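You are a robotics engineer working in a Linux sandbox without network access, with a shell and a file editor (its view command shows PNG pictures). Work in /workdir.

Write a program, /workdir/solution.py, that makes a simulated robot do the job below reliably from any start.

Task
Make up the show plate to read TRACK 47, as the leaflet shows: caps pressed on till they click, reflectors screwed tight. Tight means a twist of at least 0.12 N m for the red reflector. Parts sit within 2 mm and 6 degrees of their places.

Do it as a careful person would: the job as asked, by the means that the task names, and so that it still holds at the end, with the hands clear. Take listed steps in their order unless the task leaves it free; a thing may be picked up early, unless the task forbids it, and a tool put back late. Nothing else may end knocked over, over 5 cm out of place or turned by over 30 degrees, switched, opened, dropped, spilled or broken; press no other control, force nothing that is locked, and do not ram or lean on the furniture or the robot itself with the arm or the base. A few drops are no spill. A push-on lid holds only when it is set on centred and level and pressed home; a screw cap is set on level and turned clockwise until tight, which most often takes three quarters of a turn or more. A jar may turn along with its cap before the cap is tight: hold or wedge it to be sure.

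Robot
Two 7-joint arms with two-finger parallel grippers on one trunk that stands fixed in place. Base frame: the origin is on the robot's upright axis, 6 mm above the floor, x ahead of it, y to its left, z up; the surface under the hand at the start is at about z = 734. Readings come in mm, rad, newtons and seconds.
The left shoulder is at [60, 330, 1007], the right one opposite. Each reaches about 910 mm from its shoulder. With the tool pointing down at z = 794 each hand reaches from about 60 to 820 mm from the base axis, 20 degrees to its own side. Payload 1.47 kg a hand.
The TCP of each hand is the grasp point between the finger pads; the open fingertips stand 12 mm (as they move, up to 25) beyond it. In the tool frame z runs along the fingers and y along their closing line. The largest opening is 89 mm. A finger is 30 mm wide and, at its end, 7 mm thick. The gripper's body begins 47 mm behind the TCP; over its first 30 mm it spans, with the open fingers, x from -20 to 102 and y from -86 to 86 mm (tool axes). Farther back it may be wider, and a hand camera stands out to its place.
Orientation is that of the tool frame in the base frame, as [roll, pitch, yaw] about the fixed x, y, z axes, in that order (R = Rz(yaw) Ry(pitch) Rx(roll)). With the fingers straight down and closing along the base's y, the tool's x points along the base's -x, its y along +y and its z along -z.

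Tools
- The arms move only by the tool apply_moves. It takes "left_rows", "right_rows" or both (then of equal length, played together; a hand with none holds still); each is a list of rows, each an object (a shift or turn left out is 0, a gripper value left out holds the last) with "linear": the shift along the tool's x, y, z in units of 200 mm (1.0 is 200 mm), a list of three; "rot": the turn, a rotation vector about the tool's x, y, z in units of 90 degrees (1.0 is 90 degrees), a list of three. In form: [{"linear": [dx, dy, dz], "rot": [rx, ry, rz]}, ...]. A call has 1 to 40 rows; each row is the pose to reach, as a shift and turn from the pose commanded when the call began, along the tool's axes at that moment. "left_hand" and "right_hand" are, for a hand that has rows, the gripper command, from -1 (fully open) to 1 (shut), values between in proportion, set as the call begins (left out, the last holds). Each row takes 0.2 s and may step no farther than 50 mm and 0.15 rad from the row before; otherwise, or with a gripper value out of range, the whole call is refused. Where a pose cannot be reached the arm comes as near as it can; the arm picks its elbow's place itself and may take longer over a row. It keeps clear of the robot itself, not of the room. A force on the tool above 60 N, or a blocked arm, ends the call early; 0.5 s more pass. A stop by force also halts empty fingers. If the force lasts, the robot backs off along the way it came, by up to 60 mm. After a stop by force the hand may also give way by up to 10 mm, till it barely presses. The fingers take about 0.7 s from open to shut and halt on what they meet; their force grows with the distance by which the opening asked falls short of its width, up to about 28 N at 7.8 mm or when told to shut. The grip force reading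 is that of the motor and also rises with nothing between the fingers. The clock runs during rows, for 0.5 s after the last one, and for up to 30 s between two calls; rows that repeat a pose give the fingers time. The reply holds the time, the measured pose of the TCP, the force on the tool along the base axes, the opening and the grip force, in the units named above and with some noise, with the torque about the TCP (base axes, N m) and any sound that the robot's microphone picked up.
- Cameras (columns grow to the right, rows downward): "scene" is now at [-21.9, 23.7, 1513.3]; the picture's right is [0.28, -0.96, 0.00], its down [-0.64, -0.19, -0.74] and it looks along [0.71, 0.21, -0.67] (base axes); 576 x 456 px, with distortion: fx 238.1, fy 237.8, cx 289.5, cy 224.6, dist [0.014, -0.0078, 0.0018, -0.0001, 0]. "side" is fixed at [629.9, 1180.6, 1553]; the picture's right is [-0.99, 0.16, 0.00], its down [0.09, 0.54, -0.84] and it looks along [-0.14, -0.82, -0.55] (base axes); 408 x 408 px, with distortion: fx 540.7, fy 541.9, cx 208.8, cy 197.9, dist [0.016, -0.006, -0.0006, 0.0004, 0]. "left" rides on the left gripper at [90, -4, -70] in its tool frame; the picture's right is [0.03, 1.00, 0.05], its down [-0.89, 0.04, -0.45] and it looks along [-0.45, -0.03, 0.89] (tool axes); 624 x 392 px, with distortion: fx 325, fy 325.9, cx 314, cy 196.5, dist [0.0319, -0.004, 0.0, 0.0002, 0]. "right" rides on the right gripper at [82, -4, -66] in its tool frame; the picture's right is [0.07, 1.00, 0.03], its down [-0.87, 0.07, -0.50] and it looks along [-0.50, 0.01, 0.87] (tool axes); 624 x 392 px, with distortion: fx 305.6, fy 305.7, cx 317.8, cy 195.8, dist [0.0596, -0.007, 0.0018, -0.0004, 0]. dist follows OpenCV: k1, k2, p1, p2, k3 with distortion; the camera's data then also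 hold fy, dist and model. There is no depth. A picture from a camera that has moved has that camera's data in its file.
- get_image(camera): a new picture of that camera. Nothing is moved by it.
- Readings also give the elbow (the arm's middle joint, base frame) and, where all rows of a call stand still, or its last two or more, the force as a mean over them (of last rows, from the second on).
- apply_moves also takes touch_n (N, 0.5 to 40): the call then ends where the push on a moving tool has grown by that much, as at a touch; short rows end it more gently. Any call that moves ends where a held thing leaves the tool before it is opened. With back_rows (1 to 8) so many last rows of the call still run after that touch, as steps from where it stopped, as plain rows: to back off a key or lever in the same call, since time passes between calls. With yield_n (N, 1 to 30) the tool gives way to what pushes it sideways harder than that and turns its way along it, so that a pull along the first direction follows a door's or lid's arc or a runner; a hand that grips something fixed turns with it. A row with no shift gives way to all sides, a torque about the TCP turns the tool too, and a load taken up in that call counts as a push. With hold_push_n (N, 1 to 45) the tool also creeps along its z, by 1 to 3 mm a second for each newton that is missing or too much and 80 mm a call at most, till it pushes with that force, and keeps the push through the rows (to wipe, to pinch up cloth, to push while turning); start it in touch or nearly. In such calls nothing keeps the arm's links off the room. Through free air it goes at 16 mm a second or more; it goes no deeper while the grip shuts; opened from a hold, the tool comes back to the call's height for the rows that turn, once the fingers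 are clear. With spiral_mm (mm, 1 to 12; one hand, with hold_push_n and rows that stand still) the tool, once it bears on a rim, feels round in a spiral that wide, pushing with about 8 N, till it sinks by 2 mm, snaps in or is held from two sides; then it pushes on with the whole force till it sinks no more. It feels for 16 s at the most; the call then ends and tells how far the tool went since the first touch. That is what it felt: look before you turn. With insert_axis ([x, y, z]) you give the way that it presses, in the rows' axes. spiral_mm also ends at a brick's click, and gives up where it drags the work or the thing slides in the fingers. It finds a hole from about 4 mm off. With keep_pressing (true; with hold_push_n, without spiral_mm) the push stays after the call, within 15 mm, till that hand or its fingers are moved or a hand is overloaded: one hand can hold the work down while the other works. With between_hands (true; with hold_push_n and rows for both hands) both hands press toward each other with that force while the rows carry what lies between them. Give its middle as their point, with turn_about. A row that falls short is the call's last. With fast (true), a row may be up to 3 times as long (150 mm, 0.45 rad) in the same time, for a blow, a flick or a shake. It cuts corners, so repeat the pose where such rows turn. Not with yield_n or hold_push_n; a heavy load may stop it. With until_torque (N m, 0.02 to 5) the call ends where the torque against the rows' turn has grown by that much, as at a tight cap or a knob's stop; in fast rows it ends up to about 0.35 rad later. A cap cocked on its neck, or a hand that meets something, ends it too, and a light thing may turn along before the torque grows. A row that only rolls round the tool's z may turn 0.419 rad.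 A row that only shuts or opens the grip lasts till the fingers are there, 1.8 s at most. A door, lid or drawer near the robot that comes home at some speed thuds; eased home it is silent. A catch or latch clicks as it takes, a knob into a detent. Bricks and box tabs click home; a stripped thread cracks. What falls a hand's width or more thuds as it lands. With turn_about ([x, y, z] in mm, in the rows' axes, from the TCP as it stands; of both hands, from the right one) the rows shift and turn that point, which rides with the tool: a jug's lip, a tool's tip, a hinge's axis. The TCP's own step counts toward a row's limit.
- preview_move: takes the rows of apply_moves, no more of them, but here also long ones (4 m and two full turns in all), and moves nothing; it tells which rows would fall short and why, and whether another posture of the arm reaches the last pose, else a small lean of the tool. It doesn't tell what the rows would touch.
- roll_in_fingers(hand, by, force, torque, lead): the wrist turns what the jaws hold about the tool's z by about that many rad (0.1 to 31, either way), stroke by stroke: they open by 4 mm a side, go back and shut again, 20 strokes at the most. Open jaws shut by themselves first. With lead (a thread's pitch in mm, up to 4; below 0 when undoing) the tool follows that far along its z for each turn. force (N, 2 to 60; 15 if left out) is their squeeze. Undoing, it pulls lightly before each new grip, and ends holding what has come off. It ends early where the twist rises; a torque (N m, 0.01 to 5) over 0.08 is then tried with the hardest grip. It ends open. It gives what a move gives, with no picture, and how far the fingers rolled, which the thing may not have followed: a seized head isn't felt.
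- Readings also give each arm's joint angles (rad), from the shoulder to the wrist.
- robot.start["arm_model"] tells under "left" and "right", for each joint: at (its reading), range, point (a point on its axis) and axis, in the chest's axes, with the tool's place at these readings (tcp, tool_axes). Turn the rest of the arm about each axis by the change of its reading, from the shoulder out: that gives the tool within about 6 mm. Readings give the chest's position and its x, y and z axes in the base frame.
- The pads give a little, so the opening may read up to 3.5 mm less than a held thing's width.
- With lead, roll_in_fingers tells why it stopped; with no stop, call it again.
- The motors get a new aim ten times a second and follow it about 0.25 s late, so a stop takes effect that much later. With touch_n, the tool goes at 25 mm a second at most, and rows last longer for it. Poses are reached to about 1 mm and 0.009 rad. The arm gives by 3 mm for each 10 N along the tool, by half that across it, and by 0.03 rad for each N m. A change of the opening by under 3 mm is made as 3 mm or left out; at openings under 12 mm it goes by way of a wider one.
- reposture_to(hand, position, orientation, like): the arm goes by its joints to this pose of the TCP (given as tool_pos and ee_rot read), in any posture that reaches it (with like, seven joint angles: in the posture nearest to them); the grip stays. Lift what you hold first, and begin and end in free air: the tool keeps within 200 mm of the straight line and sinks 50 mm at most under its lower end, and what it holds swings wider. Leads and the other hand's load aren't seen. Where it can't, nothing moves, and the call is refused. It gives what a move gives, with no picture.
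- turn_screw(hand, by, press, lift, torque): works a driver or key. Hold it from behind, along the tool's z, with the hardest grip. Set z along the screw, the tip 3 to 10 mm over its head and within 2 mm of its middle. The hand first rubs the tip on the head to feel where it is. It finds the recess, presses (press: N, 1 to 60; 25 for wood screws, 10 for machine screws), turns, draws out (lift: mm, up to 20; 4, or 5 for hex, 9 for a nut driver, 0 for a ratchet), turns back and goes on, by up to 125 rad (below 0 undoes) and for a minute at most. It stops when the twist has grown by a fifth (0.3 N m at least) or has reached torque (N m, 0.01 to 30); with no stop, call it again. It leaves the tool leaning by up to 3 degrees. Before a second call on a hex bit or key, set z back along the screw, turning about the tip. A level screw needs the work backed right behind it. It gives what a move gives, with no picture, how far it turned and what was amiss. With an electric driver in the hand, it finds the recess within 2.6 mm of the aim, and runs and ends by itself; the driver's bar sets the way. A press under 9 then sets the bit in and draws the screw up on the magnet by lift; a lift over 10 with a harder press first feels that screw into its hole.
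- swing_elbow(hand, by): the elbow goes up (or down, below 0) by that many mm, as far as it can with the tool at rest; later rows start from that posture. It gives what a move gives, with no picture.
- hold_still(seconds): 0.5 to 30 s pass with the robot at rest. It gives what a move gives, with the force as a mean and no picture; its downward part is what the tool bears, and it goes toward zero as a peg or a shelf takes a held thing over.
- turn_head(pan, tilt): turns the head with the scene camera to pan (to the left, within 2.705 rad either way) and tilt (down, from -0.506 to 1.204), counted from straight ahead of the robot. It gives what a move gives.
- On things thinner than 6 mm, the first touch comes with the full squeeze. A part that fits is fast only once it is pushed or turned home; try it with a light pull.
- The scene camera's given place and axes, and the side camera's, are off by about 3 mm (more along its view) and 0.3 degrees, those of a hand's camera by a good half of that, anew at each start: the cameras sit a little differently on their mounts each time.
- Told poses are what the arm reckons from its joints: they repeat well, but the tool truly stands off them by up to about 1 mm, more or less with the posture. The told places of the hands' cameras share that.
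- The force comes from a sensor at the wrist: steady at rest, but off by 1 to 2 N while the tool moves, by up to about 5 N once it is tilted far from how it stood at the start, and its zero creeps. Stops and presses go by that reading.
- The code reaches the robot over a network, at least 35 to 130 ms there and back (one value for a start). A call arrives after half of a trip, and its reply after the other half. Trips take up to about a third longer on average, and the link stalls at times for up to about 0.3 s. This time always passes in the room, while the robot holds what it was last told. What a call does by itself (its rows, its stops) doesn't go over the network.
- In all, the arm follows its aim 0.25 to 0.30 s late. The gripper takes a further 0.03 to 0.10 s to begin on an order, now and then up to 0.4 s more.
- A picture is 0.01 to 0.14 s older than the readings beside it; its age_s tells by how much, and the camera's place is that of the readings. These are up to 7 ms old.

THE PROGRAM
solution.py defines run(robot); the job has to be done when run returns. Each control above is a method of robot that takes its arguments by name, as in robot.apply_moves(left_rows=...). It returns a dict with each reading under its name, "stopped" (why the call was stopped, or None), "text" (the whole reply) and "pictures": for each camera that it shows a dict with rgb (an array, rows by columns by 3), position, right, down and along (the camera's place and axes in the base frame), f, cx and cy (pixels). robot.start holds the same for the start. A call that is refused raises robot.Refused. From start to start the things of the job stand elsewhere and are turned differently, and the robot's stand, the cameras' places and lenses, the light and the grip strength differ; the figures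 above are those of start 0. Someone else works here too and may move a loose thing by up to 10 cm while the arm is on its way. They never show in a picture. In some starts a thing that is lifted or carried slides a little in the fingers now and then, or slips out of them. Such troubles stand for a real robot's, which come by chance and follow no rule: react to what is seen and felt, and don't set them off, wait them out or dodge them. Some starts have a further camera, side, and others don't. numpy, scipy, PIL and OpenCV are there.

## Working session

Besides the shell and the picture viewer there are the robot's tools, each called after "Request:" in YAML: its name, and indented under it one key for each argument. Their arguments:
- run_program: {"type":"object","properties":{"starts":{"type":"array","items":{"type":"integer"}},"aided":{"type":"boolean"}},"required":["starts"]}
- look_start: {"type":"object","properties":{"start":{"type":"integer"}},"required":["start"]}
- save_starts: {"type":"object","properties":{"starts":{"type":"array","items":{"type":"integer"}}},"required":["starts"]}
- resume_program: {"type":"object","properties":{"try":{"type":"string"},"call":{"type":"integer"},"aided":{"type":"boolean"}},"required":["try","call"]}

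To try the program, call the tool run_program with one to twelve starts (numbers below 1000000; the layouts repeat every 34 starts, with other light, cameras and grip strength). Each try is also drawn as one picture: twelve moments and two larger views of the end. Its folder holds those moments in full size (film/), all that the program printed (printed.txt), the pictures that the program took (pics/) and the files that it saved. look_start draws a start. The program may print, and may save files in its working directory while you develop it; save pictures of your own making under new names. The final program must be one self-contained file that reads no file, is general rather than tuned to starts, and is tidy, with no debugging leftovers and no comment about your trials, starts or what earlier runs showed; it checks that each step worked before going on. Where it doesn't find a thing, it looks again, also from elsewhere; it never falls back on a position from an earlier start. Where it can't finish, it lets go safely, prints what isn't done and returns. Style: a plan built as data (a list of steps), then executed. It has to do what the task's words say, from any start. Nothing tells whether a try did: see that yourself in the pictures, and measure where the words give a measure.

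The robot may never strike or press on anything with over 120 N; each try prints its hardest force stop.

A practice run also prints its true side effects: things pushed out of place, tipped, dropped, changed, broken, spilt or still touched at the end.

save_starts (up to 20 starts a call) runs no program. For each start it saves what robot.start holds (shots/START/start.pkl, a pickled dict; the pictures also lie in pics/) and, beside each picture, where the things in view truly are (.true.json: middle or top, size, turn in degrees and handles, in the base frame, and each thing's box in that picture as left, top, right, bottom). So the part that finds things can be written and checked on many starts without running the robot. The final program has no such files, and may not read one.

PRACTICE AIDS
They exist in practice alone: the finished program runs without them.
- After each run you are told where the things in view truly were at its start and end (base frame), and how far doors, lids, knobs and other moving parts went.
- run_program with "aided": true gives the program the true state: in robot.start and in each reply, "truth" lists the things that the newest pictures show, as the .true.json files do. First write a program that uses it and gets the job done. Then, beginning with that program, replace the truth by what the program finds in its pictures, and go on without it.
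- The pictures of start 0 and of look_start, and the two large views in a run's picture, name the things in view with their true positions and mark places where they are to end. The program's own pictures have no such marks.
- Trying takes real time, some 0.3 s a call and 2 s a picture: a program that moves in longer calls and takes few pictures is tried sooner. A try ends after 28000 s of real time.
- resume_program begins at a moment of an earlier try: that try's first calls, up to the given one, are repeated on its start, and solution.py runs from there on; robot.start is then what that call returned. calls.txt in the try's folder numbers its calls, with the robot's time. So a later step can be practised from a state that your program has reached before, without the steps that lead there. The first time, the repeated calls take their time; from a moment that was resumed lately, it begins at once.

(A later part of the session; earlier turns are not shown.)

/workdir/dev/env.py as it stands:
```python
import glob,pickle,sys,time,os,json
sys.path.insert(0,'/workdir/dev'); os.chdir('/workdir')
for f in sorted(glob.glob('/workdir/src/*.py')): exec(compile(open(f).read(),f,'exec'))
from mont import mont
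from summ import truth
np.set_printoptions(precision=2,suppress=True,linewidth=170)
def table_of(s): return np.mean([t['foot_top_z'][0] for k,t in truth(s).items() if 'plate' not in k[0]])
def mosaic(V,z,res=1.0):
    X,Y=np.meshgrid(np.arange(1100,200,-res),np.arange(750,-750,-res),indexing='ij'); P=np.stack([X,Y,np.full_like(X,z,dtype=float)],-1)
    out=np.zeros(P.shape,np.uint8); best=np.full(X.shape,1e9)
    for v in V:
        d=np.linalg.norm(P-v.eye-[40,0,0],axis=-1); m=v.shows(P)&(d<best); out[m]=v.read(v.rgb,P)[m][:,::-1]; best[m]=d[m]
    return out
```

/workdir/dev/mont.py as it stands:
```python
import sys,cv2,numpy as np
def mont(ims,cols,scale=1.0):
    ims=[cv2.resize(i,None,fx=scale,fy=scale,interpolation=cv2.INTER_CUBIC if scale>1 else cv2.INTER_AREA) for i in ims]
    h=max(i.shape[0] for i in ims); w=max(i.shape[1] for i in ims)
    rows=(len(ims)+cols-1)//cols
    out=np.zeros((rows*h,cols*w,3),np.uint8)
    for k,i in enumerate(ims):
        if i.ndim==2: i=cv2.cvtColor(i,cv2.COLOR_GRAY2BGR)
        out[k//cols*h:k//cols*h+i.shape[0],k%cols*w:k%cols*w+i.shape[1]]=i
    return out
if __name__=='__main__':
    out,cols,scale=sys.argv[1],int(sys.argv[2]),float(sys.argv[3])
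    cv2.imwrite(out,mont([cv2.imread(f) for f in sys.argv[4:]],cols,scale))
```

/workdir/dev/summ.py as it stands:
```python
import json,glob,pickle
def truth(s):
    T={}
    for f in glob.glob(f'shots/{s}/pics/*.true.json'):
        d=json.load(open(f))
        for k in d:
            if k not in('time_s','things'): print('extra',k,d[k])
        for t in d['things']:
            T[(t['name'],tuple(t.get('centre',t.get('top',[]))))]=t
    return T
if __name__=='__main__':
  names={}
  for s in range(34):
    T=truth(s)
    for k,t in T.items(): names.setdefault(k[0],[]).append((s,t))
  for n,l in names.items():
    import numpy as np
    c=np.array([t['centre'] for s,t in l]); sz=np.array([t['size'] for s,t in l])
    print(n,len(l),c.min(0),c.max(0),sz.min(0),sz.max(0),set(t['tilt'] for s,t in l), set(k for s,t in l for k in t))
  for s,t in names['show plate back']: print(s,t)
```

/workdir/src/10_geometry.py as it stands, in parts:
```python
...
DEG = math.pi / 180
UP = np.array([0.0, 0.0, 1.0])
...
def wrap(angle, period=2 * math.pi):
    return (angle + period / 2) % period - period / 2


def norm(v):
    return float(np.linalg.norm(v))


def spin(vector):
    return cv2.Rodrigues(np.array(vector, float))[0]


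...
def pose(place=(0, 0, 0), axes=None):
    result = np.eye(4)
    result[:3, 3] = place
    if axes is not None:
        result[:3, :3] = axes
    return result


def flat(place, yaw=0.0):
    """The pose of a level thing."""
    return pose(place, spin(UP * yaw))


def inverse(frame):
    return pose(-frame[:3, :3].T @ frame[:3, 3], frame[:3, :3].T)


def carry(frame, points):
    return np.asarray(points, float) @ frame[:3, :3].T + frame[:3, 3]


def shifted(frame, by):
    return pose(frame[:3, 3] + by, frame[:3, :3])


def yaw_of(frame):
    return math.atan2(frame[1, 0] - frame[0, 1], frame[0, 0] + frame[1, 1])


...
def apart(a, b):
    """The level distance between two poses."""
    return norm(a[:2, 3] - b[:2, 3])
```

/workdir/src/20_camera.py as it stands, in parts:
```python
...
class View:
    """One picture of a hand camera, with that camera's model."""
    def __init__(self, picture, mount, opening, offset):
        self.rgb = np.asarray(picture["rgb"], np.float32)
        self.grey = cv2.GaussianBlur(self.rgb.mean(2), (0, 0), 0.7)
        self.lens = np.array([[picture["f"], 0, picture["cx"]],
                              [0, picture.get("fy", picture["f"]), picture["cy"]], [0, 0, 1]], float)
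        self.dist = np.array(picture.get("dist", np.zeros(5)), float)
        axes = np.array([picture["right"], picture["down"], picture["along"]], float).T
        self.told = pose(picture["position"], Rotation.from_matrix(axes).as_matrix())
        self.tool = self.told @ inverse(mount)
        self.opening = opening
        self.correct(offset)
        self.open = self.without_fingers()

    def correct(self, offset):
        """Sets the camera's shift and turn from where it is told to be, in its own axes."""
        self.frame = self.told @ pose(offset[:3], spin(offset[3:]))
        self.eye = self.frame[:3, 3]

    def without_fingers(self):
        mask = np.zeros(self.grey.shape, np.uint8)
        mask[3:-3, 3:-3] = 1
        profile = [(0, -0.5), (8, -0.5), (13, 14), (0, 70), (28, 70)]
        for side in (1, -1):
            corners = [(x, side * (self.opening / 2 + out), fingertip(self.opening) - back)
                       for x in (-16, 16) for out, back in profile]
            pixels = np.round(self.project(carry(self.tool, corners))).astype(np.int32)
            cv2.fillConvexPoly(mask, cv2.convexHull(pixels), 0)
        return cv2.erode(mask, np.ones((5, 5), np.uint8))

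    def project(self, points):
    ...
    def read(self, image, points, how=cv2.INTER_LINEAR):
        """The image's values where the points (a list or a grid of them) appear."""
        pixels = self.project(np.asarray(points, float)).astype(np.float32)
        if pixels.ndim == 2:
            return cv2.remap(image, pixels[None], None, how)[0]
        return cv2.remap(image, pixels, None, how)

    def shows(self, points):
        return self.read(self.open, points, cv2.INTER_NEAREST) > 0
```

View /workdir/dev/m1.png

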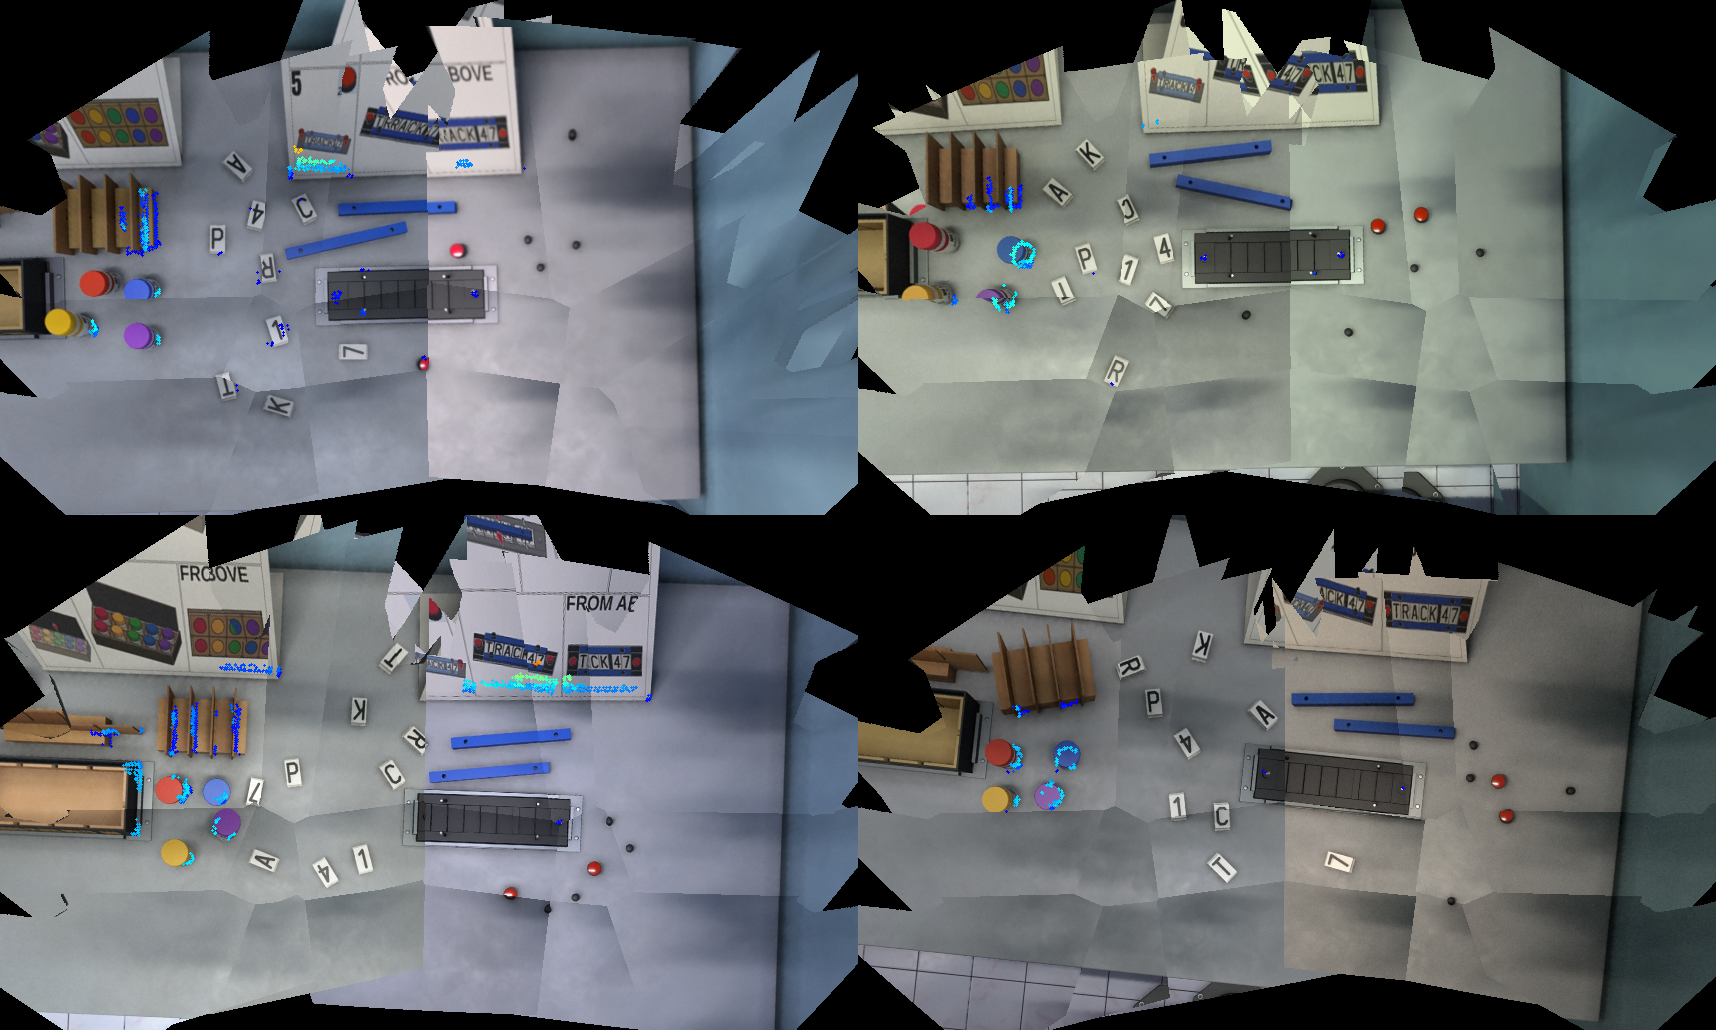

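```bash
cd /workdir
cat > src/30_kit.py <<'E'
# ---------------------------------------------------------------- the kit
# A part's frame sits under its middle; the plate's lies on the table, with x the way it reads.
# An edge table has a row per point: place, direction, contrast (+1: brighter to the right of
# the direction), when it shows, and the radius of the rod whose outline it is.

ALWAYS, FACING, AVERTED = 0, 1, -1

POCKETS = dict(zip("TRACK47", (-89.85, -61.55, -33.25, -4.95, 23.35, 61.55, 89.85)))
POCKET_HALF = (13.55, 25.5)
PLATE_HALF, JIG_HALF = (135.6, 41.2), (158.0, 54.0)
FLOOR, LEDGE, BOSS = 6.1, 9.7, 14.8
PIN_X, PIN_Y, PIN_TOP = 78.15, 31.6, 28.2
STUD_X, STUD_TOP = 120.1, 19.6

STROKE = 2.1
FONT = {
    "T": [[(0, 1), (1, 1)], [(0.5, 1), (0.5, 0)]],
    "R": [[(0, 0), (0, 1), (0.72, 1), (1, 0.86), (1, 0.64), (0.72, 0.5), (0, 0.5)], [(0.55, 0.5), (1, 0)]],
    "A": [[(0, 0), (0.42, 1), (0.58, 1), (1, 0)], [(0.14, 0.28), (0.86, 0.28)]],
    "C": [[(1, 0.85), (0.72, 1), (0.28, 1), (0, 0.85), (0, 0.15), (0.28, 0), (0.72, 0), (1, 0.15)]],
    "K": [[(0, 0), (0, 1)], [(1, 1), (0, 0.42)], [(0.32, 0.6), (1, 0)]],
    "4": [[(0.78, 0), (0.78, 1), (0, 0.3), (1, 0.3)]],
    "7": [[(0, 1), (1, 1), (0.35, 0)]],
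    "P": [[(0, 0), (0, 1), (0.72, 1), (1, 0.86), (1, 0.58), (0.72, 0.44), (0, 0.44)]],
    "1": [[(0.2, 0.8), (0.62, 1), (0.62, 0)]],
}


def straight(a, b, contrast, count, when=ALWAYS, radius=0.0, trim=1.5):
    a, b = np.array(a, float), np.array(b, float)
    way = (b - a) / norm(b - a)
    return np.array([[*(a + way * s), *way, contrast, when, radius]
                     for s in np.linspace(trim, norm(b - a) - trim, count)])


def circle(middle, radius, contrast, count, when=ALWAYS):
    x, y, z = middle
    return np.array([[x + radius * math.cos(a), y + radius * math.sin(a), z,
                      -math.sin(a), math.cos(a), 0, contrast, when, 0]
                     for a in np.arange(count) * 2 * math.pi / count])


def rod(x, y, low, high, radius, contrast, count):
    return np.vstack([straight((x, y, a), (x, y, b), contrast, count, radius=radius, trim=0.5)
                      for a, b in ((low, high), (high, low))])


def wall(a, b, low, high, count, skyline=0):
    """A dark upright face to the right of a-b; from behind, only its skyline may show."""
    edges = [straight((*a, high), (*b, high), -1, count, FACING),
             straight((*a, low), (*b, low), 1, count, FACING)]
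    if skyline:
        edges.append(straight((*a, high), (*b, high), skyline, count, AVERTED))
    return np.vstack(edges)


def with_opposite(*edges):
    edges = np.vstack(edges)
    return np.vstack([edges, edges * [-1, -1, 1, -1, -1, 1, 1, 1, 1]])


def oblong(x, y, z, contrast, counts, when=ALWAYS):
    return with_opposite(straight((-x, -y, z), (x, -y, z), contrast, counts[0], when),
                         straight((x, -y, z), (x, y, z), contrast, counts[1], when))


def strokes(sign):
    return [tuple((np.array(end) - 0.5) * (14.75, 30.45) for end in ends)
            for line in FONT[sign] for ends in zip(line, line[1:])]


def stroke_distance(sign, points):
    return np.min([np.linalg.norm(
        points - a - np.clip((points - a) @ (b - a) / ((b - a) @ (b - a)), 0, 1)[..., None] * (b - a), axis=-1)
        for a, b in strokes(sign)], axis=0)


def tile_edges(sign):
    edges = []
    for z, when in ((9.4, FACING), (10.2, AVERTED)):
        for a, b in strokes(sign) + [ends[::-1] for ends in strokes(sign)]:
            aside = (b - a)[::-1] * (1, -1) * STROKE / norm(b - a)
            edges.append(straight((*(a + aside), z), (*(b + aside), z), 1, 1 + int(norm(b - a)), when, trim=0.5))
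            edges.append(circle((*b, z), STROKE, 1, 8, when))
    edges = np.vstack(edges)
    outside = stroke_distance(sign, edges[:, :2] + edges[:, 4:2:-1] * (1, -1)) > STROKE + 0.95
    return np.vstack([np.unique(edges[outside], axis=0), oblong(12.65, 21.3, 9.2, -1, (12, 24))])


def plate_edges():
    (x, y), (half, side) = PLATE_HALF, POCKET_HALF
    end = POCKETS["7"] + half
    edges = [wall((-end, side), (end, side), FLOOR, LEDGE, 30),
             straight((-116, -43.4, 9.2), (116, -43.4, 9.2), 1, 20),
             straight((137.1, -28, 9.2), (137.1, 28, 9.2), 1, 10),
             circle((STUD_X, 0, BOSS), 7.8, -1, 20, FACING), circle((STUD_X, 0, LEDGE), 7.8, 1, 20, FACING),
             circle((STUD_X, 0, BOSS), 2.9, -1, 16, FACING), circle((STUD_X, 0, STUD_TOP), 2, -1, 16, AVERTED),
             rod(STUD_X, 0, BOSS, STUD_TOP - 1.2, 2.9, -1, 5)]
    for pin in (PIN_Y, -PIN_Y):
        edges += [circle((PIN_X, pin, PIN_TOP), 2, -1, 12, AVERTED), rod(PIN_X, pin, 21, 27, 2.45, -1, 5)]
    for a, b in ((-x, -118), (118, x)):
        edges += [straight((a, -y, LEDGE), (b, -y, LEDGE), 1, 12, AVERTED),
                  straight((a, -y, LEDGE), (b, -y, LEDGE), -1, 6, FACING),
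                  straight((a, -42.6, 3.4), (b, -42.6, 3.4), 1, 12, FACING)]
    for a, b in ((-y, -32), (32, y)):
        edges += [straight((x, a, LEDGE), (x, b, LEDGE), 1, 8, AVERTED),
                  straight((x, a, LEDGE), (x, b, LEDGE), -1, 4, FACING),
                  straight((136.45, a, 3.4), (136.45, b, 3.4), 1, 8, FACING)]
    pockets = [wall((middle + way * half, way * 22), (middle + way * half, -way * 22), FLOOR, LEDGE, 10)
               for middle in POCKETS.values() for way in (1, -1)]
    return np.vstack([with_opposite(*edges)] + pockets)


# half: half the width and length; tint: the colour mix that shows the edges; period: the turn
# after which it looks the same (0: any).
Shape = namedtuple("Shape", "name kind half height edges tint period")
GREY, BLUE, RED = (1 / 3, 1 / 3, 1 / 3), (-0.6, -0.2, 1.0), (1.0, -0.6, -0.4)

PLATE = Shape("plate", "plate", JIG_HALF, LEDGE, plate_edges(), GREY, 2 * math.pi)
TILES = {sign: Shape(f"tile {sign}", "tile", (12.65, 24.4), 10.2, tile_edges(sign), GREY, 2 * math.pi)
         for sign in FONT}
RAIL = Shape("rail", "rail", (103.4, 9.1), 11.1, np.vstack([
    oblong(103.4, 9.1, 11.1, -1, (60, 10)), oblong(103.4, 9.1, 0, -1, (30, 8), FACING),
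    with_opposite(circle((PIN_X, 0, 11.1), 3.2, 1, 24))]), BLUE, math.pi)
CAP = Shape("cap", "cap", (7.1, 7.1), 12.2, np.vstack([
    circle((0, 0, 0), 7.1, 1, 60, FACING), circle((0, 0, 11.2), 6.9, 1, 60, AVERTED),
    rod(0, 0, 0, 11, 7.1, 1, 5)]), GREY, 0.0)
REFLECTOR = Shape("reflector", "reflector", (12.2, 12.2), 17.4, circle((0, 0, 15.4), 10.6, -1, 60), RED, 0.0)
E
cat > src/35_fit.py <<'E'
# ---------------------------------------------------------------- fitting shapes to pictures

Box = namedtuple("Box", "frame low high")
Fit = namedtuple("Fit", "pose scale offset share count")


def box_of(shape, frame, scale, margin=0.0):
    x, y = np.multiply(shape.half, scale) + margin
    return Box(frame, np.array([-x, -y, 0.0]), np.array([x, y, shape.height * scale + margin]))


def hidden(box, eye, points):
    """Which points the box hides from the eye."""
    start = carry(inverse(box.frame), eye)
    way = carry(inverse(box.frame), points) - start + 1e-9
    near, far = (box.low - start) / way, (box.high - start) / way
    enter, leave = np.minimum(near, far).max(1), np.maximum(near, far).min(1)
    return (enter < leave) & (enter < 1)


def edges_in_view(view, edges, frame, scale, covers):
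    """The points, directions and contrasts of an edge table that the view should show."""
    sight = carry(inverse(frame), view.eye) / scale - edges[:, :3]
    aside = np.cross(edges[:, 3:6], sight)
    aside /= np.linalg.norm(aside, axis=1)[:, None] + 1e-9
    points = edges[:, :3] + aside * edges[:, 8:9]
    places = carry(frame, points * scale)
    keep = (edges[:, 7] * aside[:, 2] <= 0) & view.shows(places)
    for box in covers:
        keep &= ~hidden(box, view.eye, places)
    return points[keep], edges[keep, 3:6], edges[keep, 6]


def find_edges(image, pixels, ahead, contrast, radius):
    """Looks across each expected edge for the nearest strong step of its contrast."""
    ahead = ahead / (np.linalg.norm(ahead, axis=1)[:, None] + 1e-9)
    across = ahead[:, ::-1] * (-1, 1)
    offsets = np.arange(-radius - 1, radius + 1.01, 0.5)
    profile = sum(cv2.remap(image, np.float32(pixels[:, None] + offsets[:, None] * across[:, None]
                                              + k * ahead[:, None]), None, cv2.INTER_CUBIC,
                            borderMode=cv2.BORDER_REPLICATE) for k in (-1, 0, 1)) / 3
    slope = (profile[:, 2:] - profile[:, :-2]) * contrast[:, None]
    before, here, after = slope[:, :-2], slope[:, 1:-1], slope[:, 2:]
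    merit = np.where((here >= before) & (here > after), here * np.exp(-0.5 * (offsets[2:-2] / radius) ** 2), 0)
    best = np.arange(len(pixels)), merit.argmax(1)
    fine = 0.25 * (before[best] - after[best]) / np.minimum(before[best] - 2 * here[best] + after[best], -1e-6)
    return pixels + (offsets[2:-2][best[1]] + fine)[:, None] * across, across, merit[best] > 1.8


def fit(views, shape, guess, scale, shift, turn, radii, covers=(), stretch=0.0, calibrate=False):
    """Moves a shape from the guess till its edges lie on those in the views.

    shift, turn and stretch tell how far off the guess may be, in the shape's own axes. With
    calibrate, the offset of the camera that took the views is found too. The result's share is
    that of the expected edge points which were found in their place.
    """
    camera = [1.5, 1.5, 2.5, 0.003, 0.003, 0.003] if calibrate else [0] * 6
    spread = np.r_[np.broadcast_to(shift, 3), np.broadcast_to(turn, 3), stretch, camera]
    free = np.eye(13)[spread > 0] * spread
    state = np.zeros(len(free))

    def unpack(values):
        values = values @ free
        if calibrate:
            for view in views:
                view.correct(values[7:])
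        return guess @ pose(values[:3], spin(values[3:6])), scale + values[6], values[7:]

    def misses(values):
        frame, size, _ = unpack(values)
        return np.concatenate([((view.project(carry(frame, points * size)) - seen) * across).sum(1)
                               for view, points, seen, across in matches])

    for radius in radii:
        frame, size, _ = unpack(state)
        matches, count = [], 0
        for view in views:
            points, ways, contrast = edges_in_view(view, shape.edges, frame, size, covers)
            if len(points):
                pixels = view.project(carry(frame, points * size))
                ahead = view.project(carry(frame, points * size + 0.1 * ways)) - pixels
                seen, across, found = find_edges(view.tinted(shape.tint), pixels, ahead, contrast, radius)
                matches.append((view, points[found], seen[found], across[found]))
                count += len(points)
        if sum(len(match[1]) for match in matches) < 8:
            return Fit(*unpack(0 * state), 0.0, count)
        miss = misses(state)
        slopes = np.array([(misses(state + nudge) - miss) / 1e-3 for nudge in 1e-3 * np.eye(len(state))]).T
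        step = np.zeros(len(state))
        for slack in (0.8, 0.6, 0.4, 0.3, 0.25, 0.25, 0.25):
            weighted = slopes.T / (1 + ((miss + slopes @ step) / (radius * slack)) ** 2)
            step = np.linalg.solve(weighted @ slopes + np.eye(len(state)), -weighted @ miss - state)
        state = state + step
    share = np.sum(np.abs(misses(state)) < 0.8) / count
    return Fit(*unpack(state), float(share), count)
E
python3 - <<'E'
p='/workdir/src/20_camera.py'; s=open(p).read()
s=s.replace('''        self.rgb = np.asarray(picture["rgb"], np.float32)
        self.grey = cv2.GaussianBlur(self.rgb.mean(2), (0, 0), 0.7)
''','''        self.rgb = cv2.GaussianBlur(np.asarray(picture["rgb"], np.float32), (0, 0), 0.7)
        self.grey = self.rgb.mean(2)
''').replace('''    def without_fingers(self):''','''    def tinted(self, mix):
        return cv2.transform(self.rgb, np.array([mix]))

    def without_fingers(self):''')
open(p,'w').write(s)
E
cat > src/40_search.py <<'E'
# ---------------------------------------------------------------- finding things

def level_grid(frame, half, pitch):
    """Points of the frame's x-y plane, as a picture with x to the right and y upward."""
    xs, ys = (np.arange(-round(h / pitch), round(h / pitch) + 1) * pitch for h in half)
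    x, y = np.meshgrid(xs, ys[::-1])
    return carry(frame, np.stack([x, y, 0 * x], -1))


def disc(radius):
    return cv2.getStructuringElement(cv2.MORPH_ELLIPSE, (2 * radius + 1,) * 2)


def bare_table(view, table):
    """The mask of the wide, even area under the camera: the table where nothing is on it."""
    shade = np.log(view.rgb + 25)
    detail = cv2.GaussianBlur(shade, (0, 0), 0.9) - cv2.GaussianBlur(shade, (0, 0), 4)
    slope = np.sqrt(sum(cv2.Sobel(detail, cv2.CV_32F, *order) ** 2 for order in ((1, 0), (0, 1))).mean(2)) / 8
    grain = np.median(slope)
    _, pieces = cv2.connectedComponents(np.uint8(slope > max(0.004, 2.3 * grain)))
    lines = np.isin(pieces, pieces[slope > max(0.012, 4.5 * grain)])
    even = cv2.erode(np.uint8(~lines) & view.open, disc(2))
    _, areas = cv2.connectedComponents(even, connectivity=4)
    under = view.read(np.float32(areas), level_grid(flat((*view.eye[:2], table)), (130, 130), 5), cv2.INTER_NEAREST)
    counts = np.bincount(under.astype(int).ravel(), minlength=2)
    counts[0] = 0
    return cv2.dilate(np.uint8(np.isin(areas, np.nonzero(counts > 0.3 * counts.max())[0])), disc(5)) & view.open
E
cat > dev/t1.py <<'E'
from env import *
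ims=[]
for s in (0,1,6,8,24,33):
    V=[View(p,m,o,np.zeros(6)) for h,p,m,o in pickle.load(open(f'runs/009_start{s}/survey.pkl','rb'))]
    z=table_of(s)
    for k in (2,4,11,13):
        t=time.time(); m=bare_table(V[k],z); im=np.uint8(V[k].rgb[...,::-1]).copy(); im[m>0]=im[m>0]*.6+np.array([0,90,0]); ims.append(im[::-1,::-1])
print(time.time()-t)
cv2.imwrite('dev/m1.png',mont(ims,4,.65))
E
python3 dev/t1.py
```

```text
0.01926875114440918
```

View /workdir/dev/m1.png

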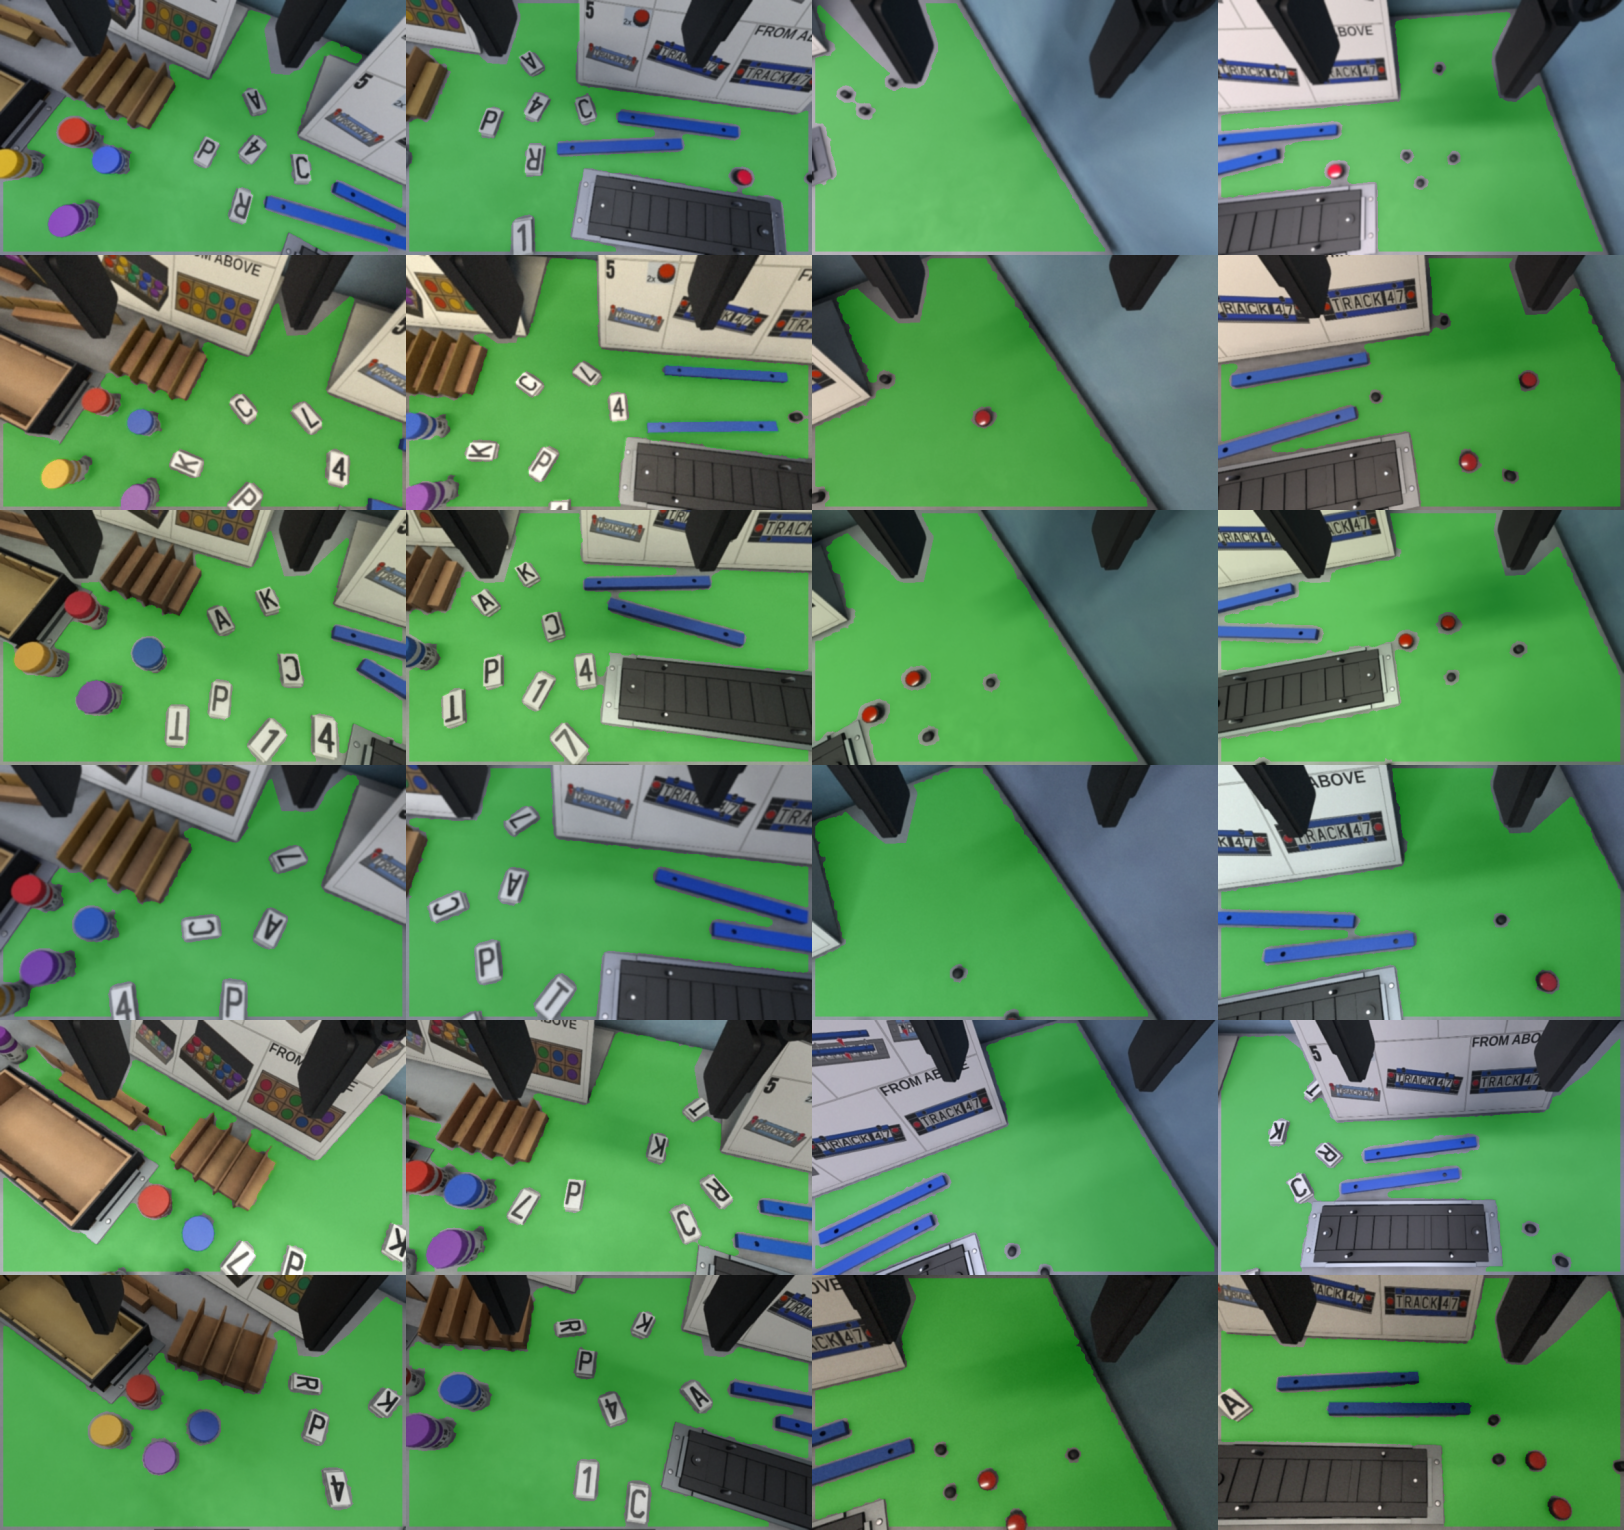

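```bash
cd /workdir; cat >> src/40_search.py <<'E'


def find_plate(views, height):
    """The plate's fit in a set of views, given the table's height to about 25 mm; else None."""
    def blend(points, images):
        seen = [view.shows(points) for view in views]
        total = sum(view.read(image, points) * mask for view, image, mask in zip(views, images, seen))
        return np.float32(total / np.maximum(sum(seen), 1))

    shades = [np.log((view.grey + 15) / (np.median(view.grey) + 15)) for view in views]
    middle = np.mean([view.eye for view in views], axis=0)
    grid = level_grid(flat((*middle[:2], height + LEDGE)), (480, 480), 3)
    picture, best = blend(grid, shades), (0, None)
    for degrees in range(0, 180, 3):
        turn = cv2.getRotationMatrix2D((160, 160), -degrees, 1)
        turned = cv2.warpAffine(picture, turn, picture.shape)
        patches = cv2.blur(turned, (15, 3)), cv2.blur(turned, (3, 15))
        steps = [np.roll(patches[0], (20 * side, along), (0, 1)) - np.roll(patches[0], (10 * side, along), (0, 1))
                 for side in (1, -1) for along in (-34, 0, 34)]
        steps += [np.roll(patches[1], 54 * side, 1) - np.roll(patches[1], 39 * side, 1) for side in (1, -1)]
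        merit = np.min(steps, axis=0) + np.mean(steps, axis=0) - 2 * cv2.blur(turned, (89, 27))
        merit[np.min(steps, axis=0) < 0.1] = 0
        _, top, _, at = cv2.minMaxLoc(merit)
        if top > best[0]:
            column, row = np.clip(np.round(cv2.invertAffineTransform(turn) @ (*at, 1)).astype(int), 0, 320)
            best = top, flat(grid[row, column], degrees * DEG - math.pi)
    if best[1] is None:
        return None
    details = [shade - cv2.GaussianBlur(shade, (0, 0), 4) for shade in shades]
    face = max((shifted(best[1], UP * rise) for rise in range(-28, 29, 2)),
               key=lambda frame: blend(level_grid(frame, (175, 70), 2), details).var())
    found = fit(views, PLATE, shifted(face, -UP * LEDGE), 0.985, (6, 6, 3), (0, 0, 0.05),
                (10, 7, 5, 3, 2, 1.5), stretch=0.03)
    found = max((fit(views, PLATE, found.pose @ flat((0, 0, 0), turn), found.scale, 2, (0, 0, 0.02), (2, 1.5),
                     stretch=0.01) for turn in (0, math.pi)), key=lambda result: result.share)
    return found if found.share > 0.15 else None


def blobs(mask, long_side, short_side):
    """The middle (column, row) and direction of each blob whose sides lie in the given ranges."""
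    for outline in cv2.findContours(np.uint8(mask), cv2.RETR_LIST, cv2.CHAIN_APPROX_SIMPLE)[0]:
        middle, sides, degrees = cv2.minAreaRect(outline)
        if (cv2.contourArea(outline, True) < 0 and long_side[0] < max(sides) + 1 < long_side[1]
                and short_side[0] < min(sides) + 1 < short_side[1]):
            yield middle, -(degrees + 90 * (sides[1] > sides[0])) * DEG


GLYPHS = {sign: np.float32(np.clip(stroke_distance(sign, level_grid(np.eye(4), (11, 19), 1)[..., :2])
                                   - STROKE, -1, 1)) for sign in FONT}


def read_glyph(picture, middle):
    """The sign near a place of a level picture: its likeness, name, middle and direction."""
    turns = [cv2.getRotationMatrix2D(middle, -degrees, 1) + [[0, 0, 17 - middle[0]], [0, 0, 25 - middle[1]]]
             for degrees in range(0, 360, 5)]
    strip = np.vstack([cv2.warpAffine(picture, turn, (35, 51)) for turn in turns])
    best = (0, None, None, None)
    for sign, glyph in GLYPHS.items():
        likeness = cv2.matchTemplate(strip, glyph, cv2.TM_CCOEFF_NORMED)
        likeness[np.arange(len(likeness)) % 51 > 12] = 0
        _, top, _, (column, row) = cv2.minMaxLoc(likeness)
        if top > best[0]:
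            back = cv2.invertAffineTransform(turns[row // 51])
            best = top, sign, back @ (column + 11, row % 51 + 19, 1), row // 51 * 5 * DEG
    return best


Sighting = namedtuple("Sighting", "shape pose merit")


def spot(view, table, scale, middle, reach):
    """The parts that the view shows lying at the table's height, within reach of the middle."""
    frame = flat((*middle[:2], table + 10 * scale))
    grid = level_grid(frame, (reach, reach), scale)
    seen = view.shows(grid)
    bare = view.read(bare_table(view, table), grid, cv2.INTER_NEAREST) > 0
    if not bare.any():
        return []
    colours = np.log(view.read(view.rgb, grid) + 15)
    colours -= np.median(colours[bare], axis=0)
    colours[~seen] = 0
    shade = colours.mean(2)
    guesses = []
    for at, _ in blobs(cv2.morphologyEx(shade, cv2.MORPH_BLACKHAT, disc(5)) > 0.4, (24, 46), (5, 30)):
        likeness, sign, at, yaw = read_glyph(np.exp(shade), at)
        if likeness > 0.72:
            guesses.append((TILES[sign], at, yaw, 9.7, likeness))
    for at, yaw in blobs(colours[..., 2] - colours[..., 0] > 0.42, (190, 228), (14, 38)):
        guesses.append((RAIL, at, yaw, 5.5, 1))
    for at, _ in blobs(colours[..., 0] - colours[..., 1] > 0.5, (17, 27), (13, 27)):
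        guesses.append((REFLECTOR, at, 0, 15.4, 1))
    dark = np.uint8(cv2.morphologyEx(shade, cv2.MORPH_BLACKHAT, np.ones((25, 25), np.uint8)) > 0.38)
    for at, _ in blobs(cv2.morphologyEx(dark, cv2.MORPH_OPEN, disc(4)), (12, 32), (11, 20)):
        guesses.append((CAP, at, 0, 5.6, 1))
    sightings = []
    for shape, at, yaw, height, merit in guesses:
        sight = grid[0, 0] + scale * np.array([at[0], -at[1], 0]) - view.eye
        place = view.eye + sight * (table + height * scale - view.eye[2]) / sight[2]
        grain = view.lens[0, 0] / norm(sight)
        found = fit([view], shape, flat((*place[:2], table), yaw), scale, (2, 2, 0.1),
                    (0, 0, 0.06 * bool(shape.period)), (max(2.5, 2.5 * grain), 2, 1.5))
        if found.share > 0.5:
            sightings.append(Sighting(shape, found.pose, merit * found.share * grain))
    return sightings


def gather(sightings):
    """Merges the sightings of several views: each thing's best one, and how many views saw it."""
    groups = []
    for sighting in sorted(sightings, key=lambda item: -item.merit):
        group = next((group for group in groups if apart(group[0].pose, sighting.pose) < 7), None)
        if group is None:
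            groups.append([sighting])
        else:
            group.append(sighting)
    return [(max(group, key=lambda one: sum(other.merit for other in group if other.shape is one.shape)), len(group))
            for group in groups]
E
cat > dev/t2.py <<'E'
from env import *
for f in sorted(glob.glob(sys.argv[1])):
    s=int(f.split('start')[1].split('/')[0])
    V=[View(p,m,o,np.zeros(6)) for h,p,m,o in pickle.load(open(f,'rb'))]
    z=table_of(s%34); T=truth(s%34); t=time.time(); P=find_plate(V,742); t1=time.time()-t
    rl=[t['size'][0] for k,t in T.items() if 'rail' in k[0]][0]
    print(s,P.pose[:3,3],round(z,1),round(yaw_of(P.pose)/DEG,1),round(P.scale*206.8,1),rl,round(P.share,2),round(t1,1),end=' ')
    t=time.time(); S=gather([x for v in V for x in spot(v,P.pose[2,3],P.scale,v.eye,360)]); print(round(time.time()-t,1))
    used=set(); o=[]
    for k,t in T.items():
        if 'pot' in k[0] or 'plate' in k[0]: continue
        d=[norm(x.pose[:2,3]-k[1][:2]) for x,n in S]; i=int(np.argmin(d)); x,n=S[i]
        nm={'four':'4','seven':'7','one':'1'}.get(k[0].split()[1],k[0].split()[1].upper())
        ok=d[i]<5 and (x.shape.name=='tile '+nm if 'tile' in k[0] else x.shape.name in k[0]) and (not x.shape.period or abs(wrap(yaw_of(x.pose)-t['yaw']*DEG,x.shape.period))<.06)
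        if ok: used.add(i); o.append(n)
        else: print('   MISS',k,round(d[i]),x.shape.name,n)
    print('   n',o,'extra',[(x.shape.name,*map(int,x.pose[:2,3]),n,round(float(x.merit),2)) for i,(x,n) in enumerate(S) if i not in used and not (x.shape.name[-1] in 'P1' and n>2)])
E
python3 dev/t2.py 'runs/009_*/survey.pkl'
```

```text
0 [585.02  37.9  737.06] 734.0 -88.7 210.2 210.0 0.52 1.0 3.9
   MISS ('black push cap', (866.0, -251.0, 740.0)) 9 cap 2
   n [6, 9, 4, 5, 5, 6, 6, 5, 2, 5, 6, 2, 5, 7, 8] extra [('reflector', 653, -55, 1, 0.63), ('cap', 641, 717, 1, 0.47), ('cap', 856, -250, 2, 0.39), ('cap', 783, 511, 1, 0.39), ('rail', 676, 155, 1, 0.37), ('reflector', 846, 586, 1, 0.35), ('cap', 671, -172, 1, 0.33), ('tile 1', 783, 381, 1, 0.24), ('tile 1', 686, 682, 1, 0.24)]Traceback (most recent call last):
  File "/workdir/dev/t2.py", line 7, in <module>
    print(s,P.pose[:3,3],round(z,1),round(yaw_of(P.pose)/DEG,1),round(P.scale*206.8,1),rl,round(P.share,2),round(t1,1),end=' ')
            ^^^^^^
AttributeError: 'NoneType' object has no attribute 'pose'
```

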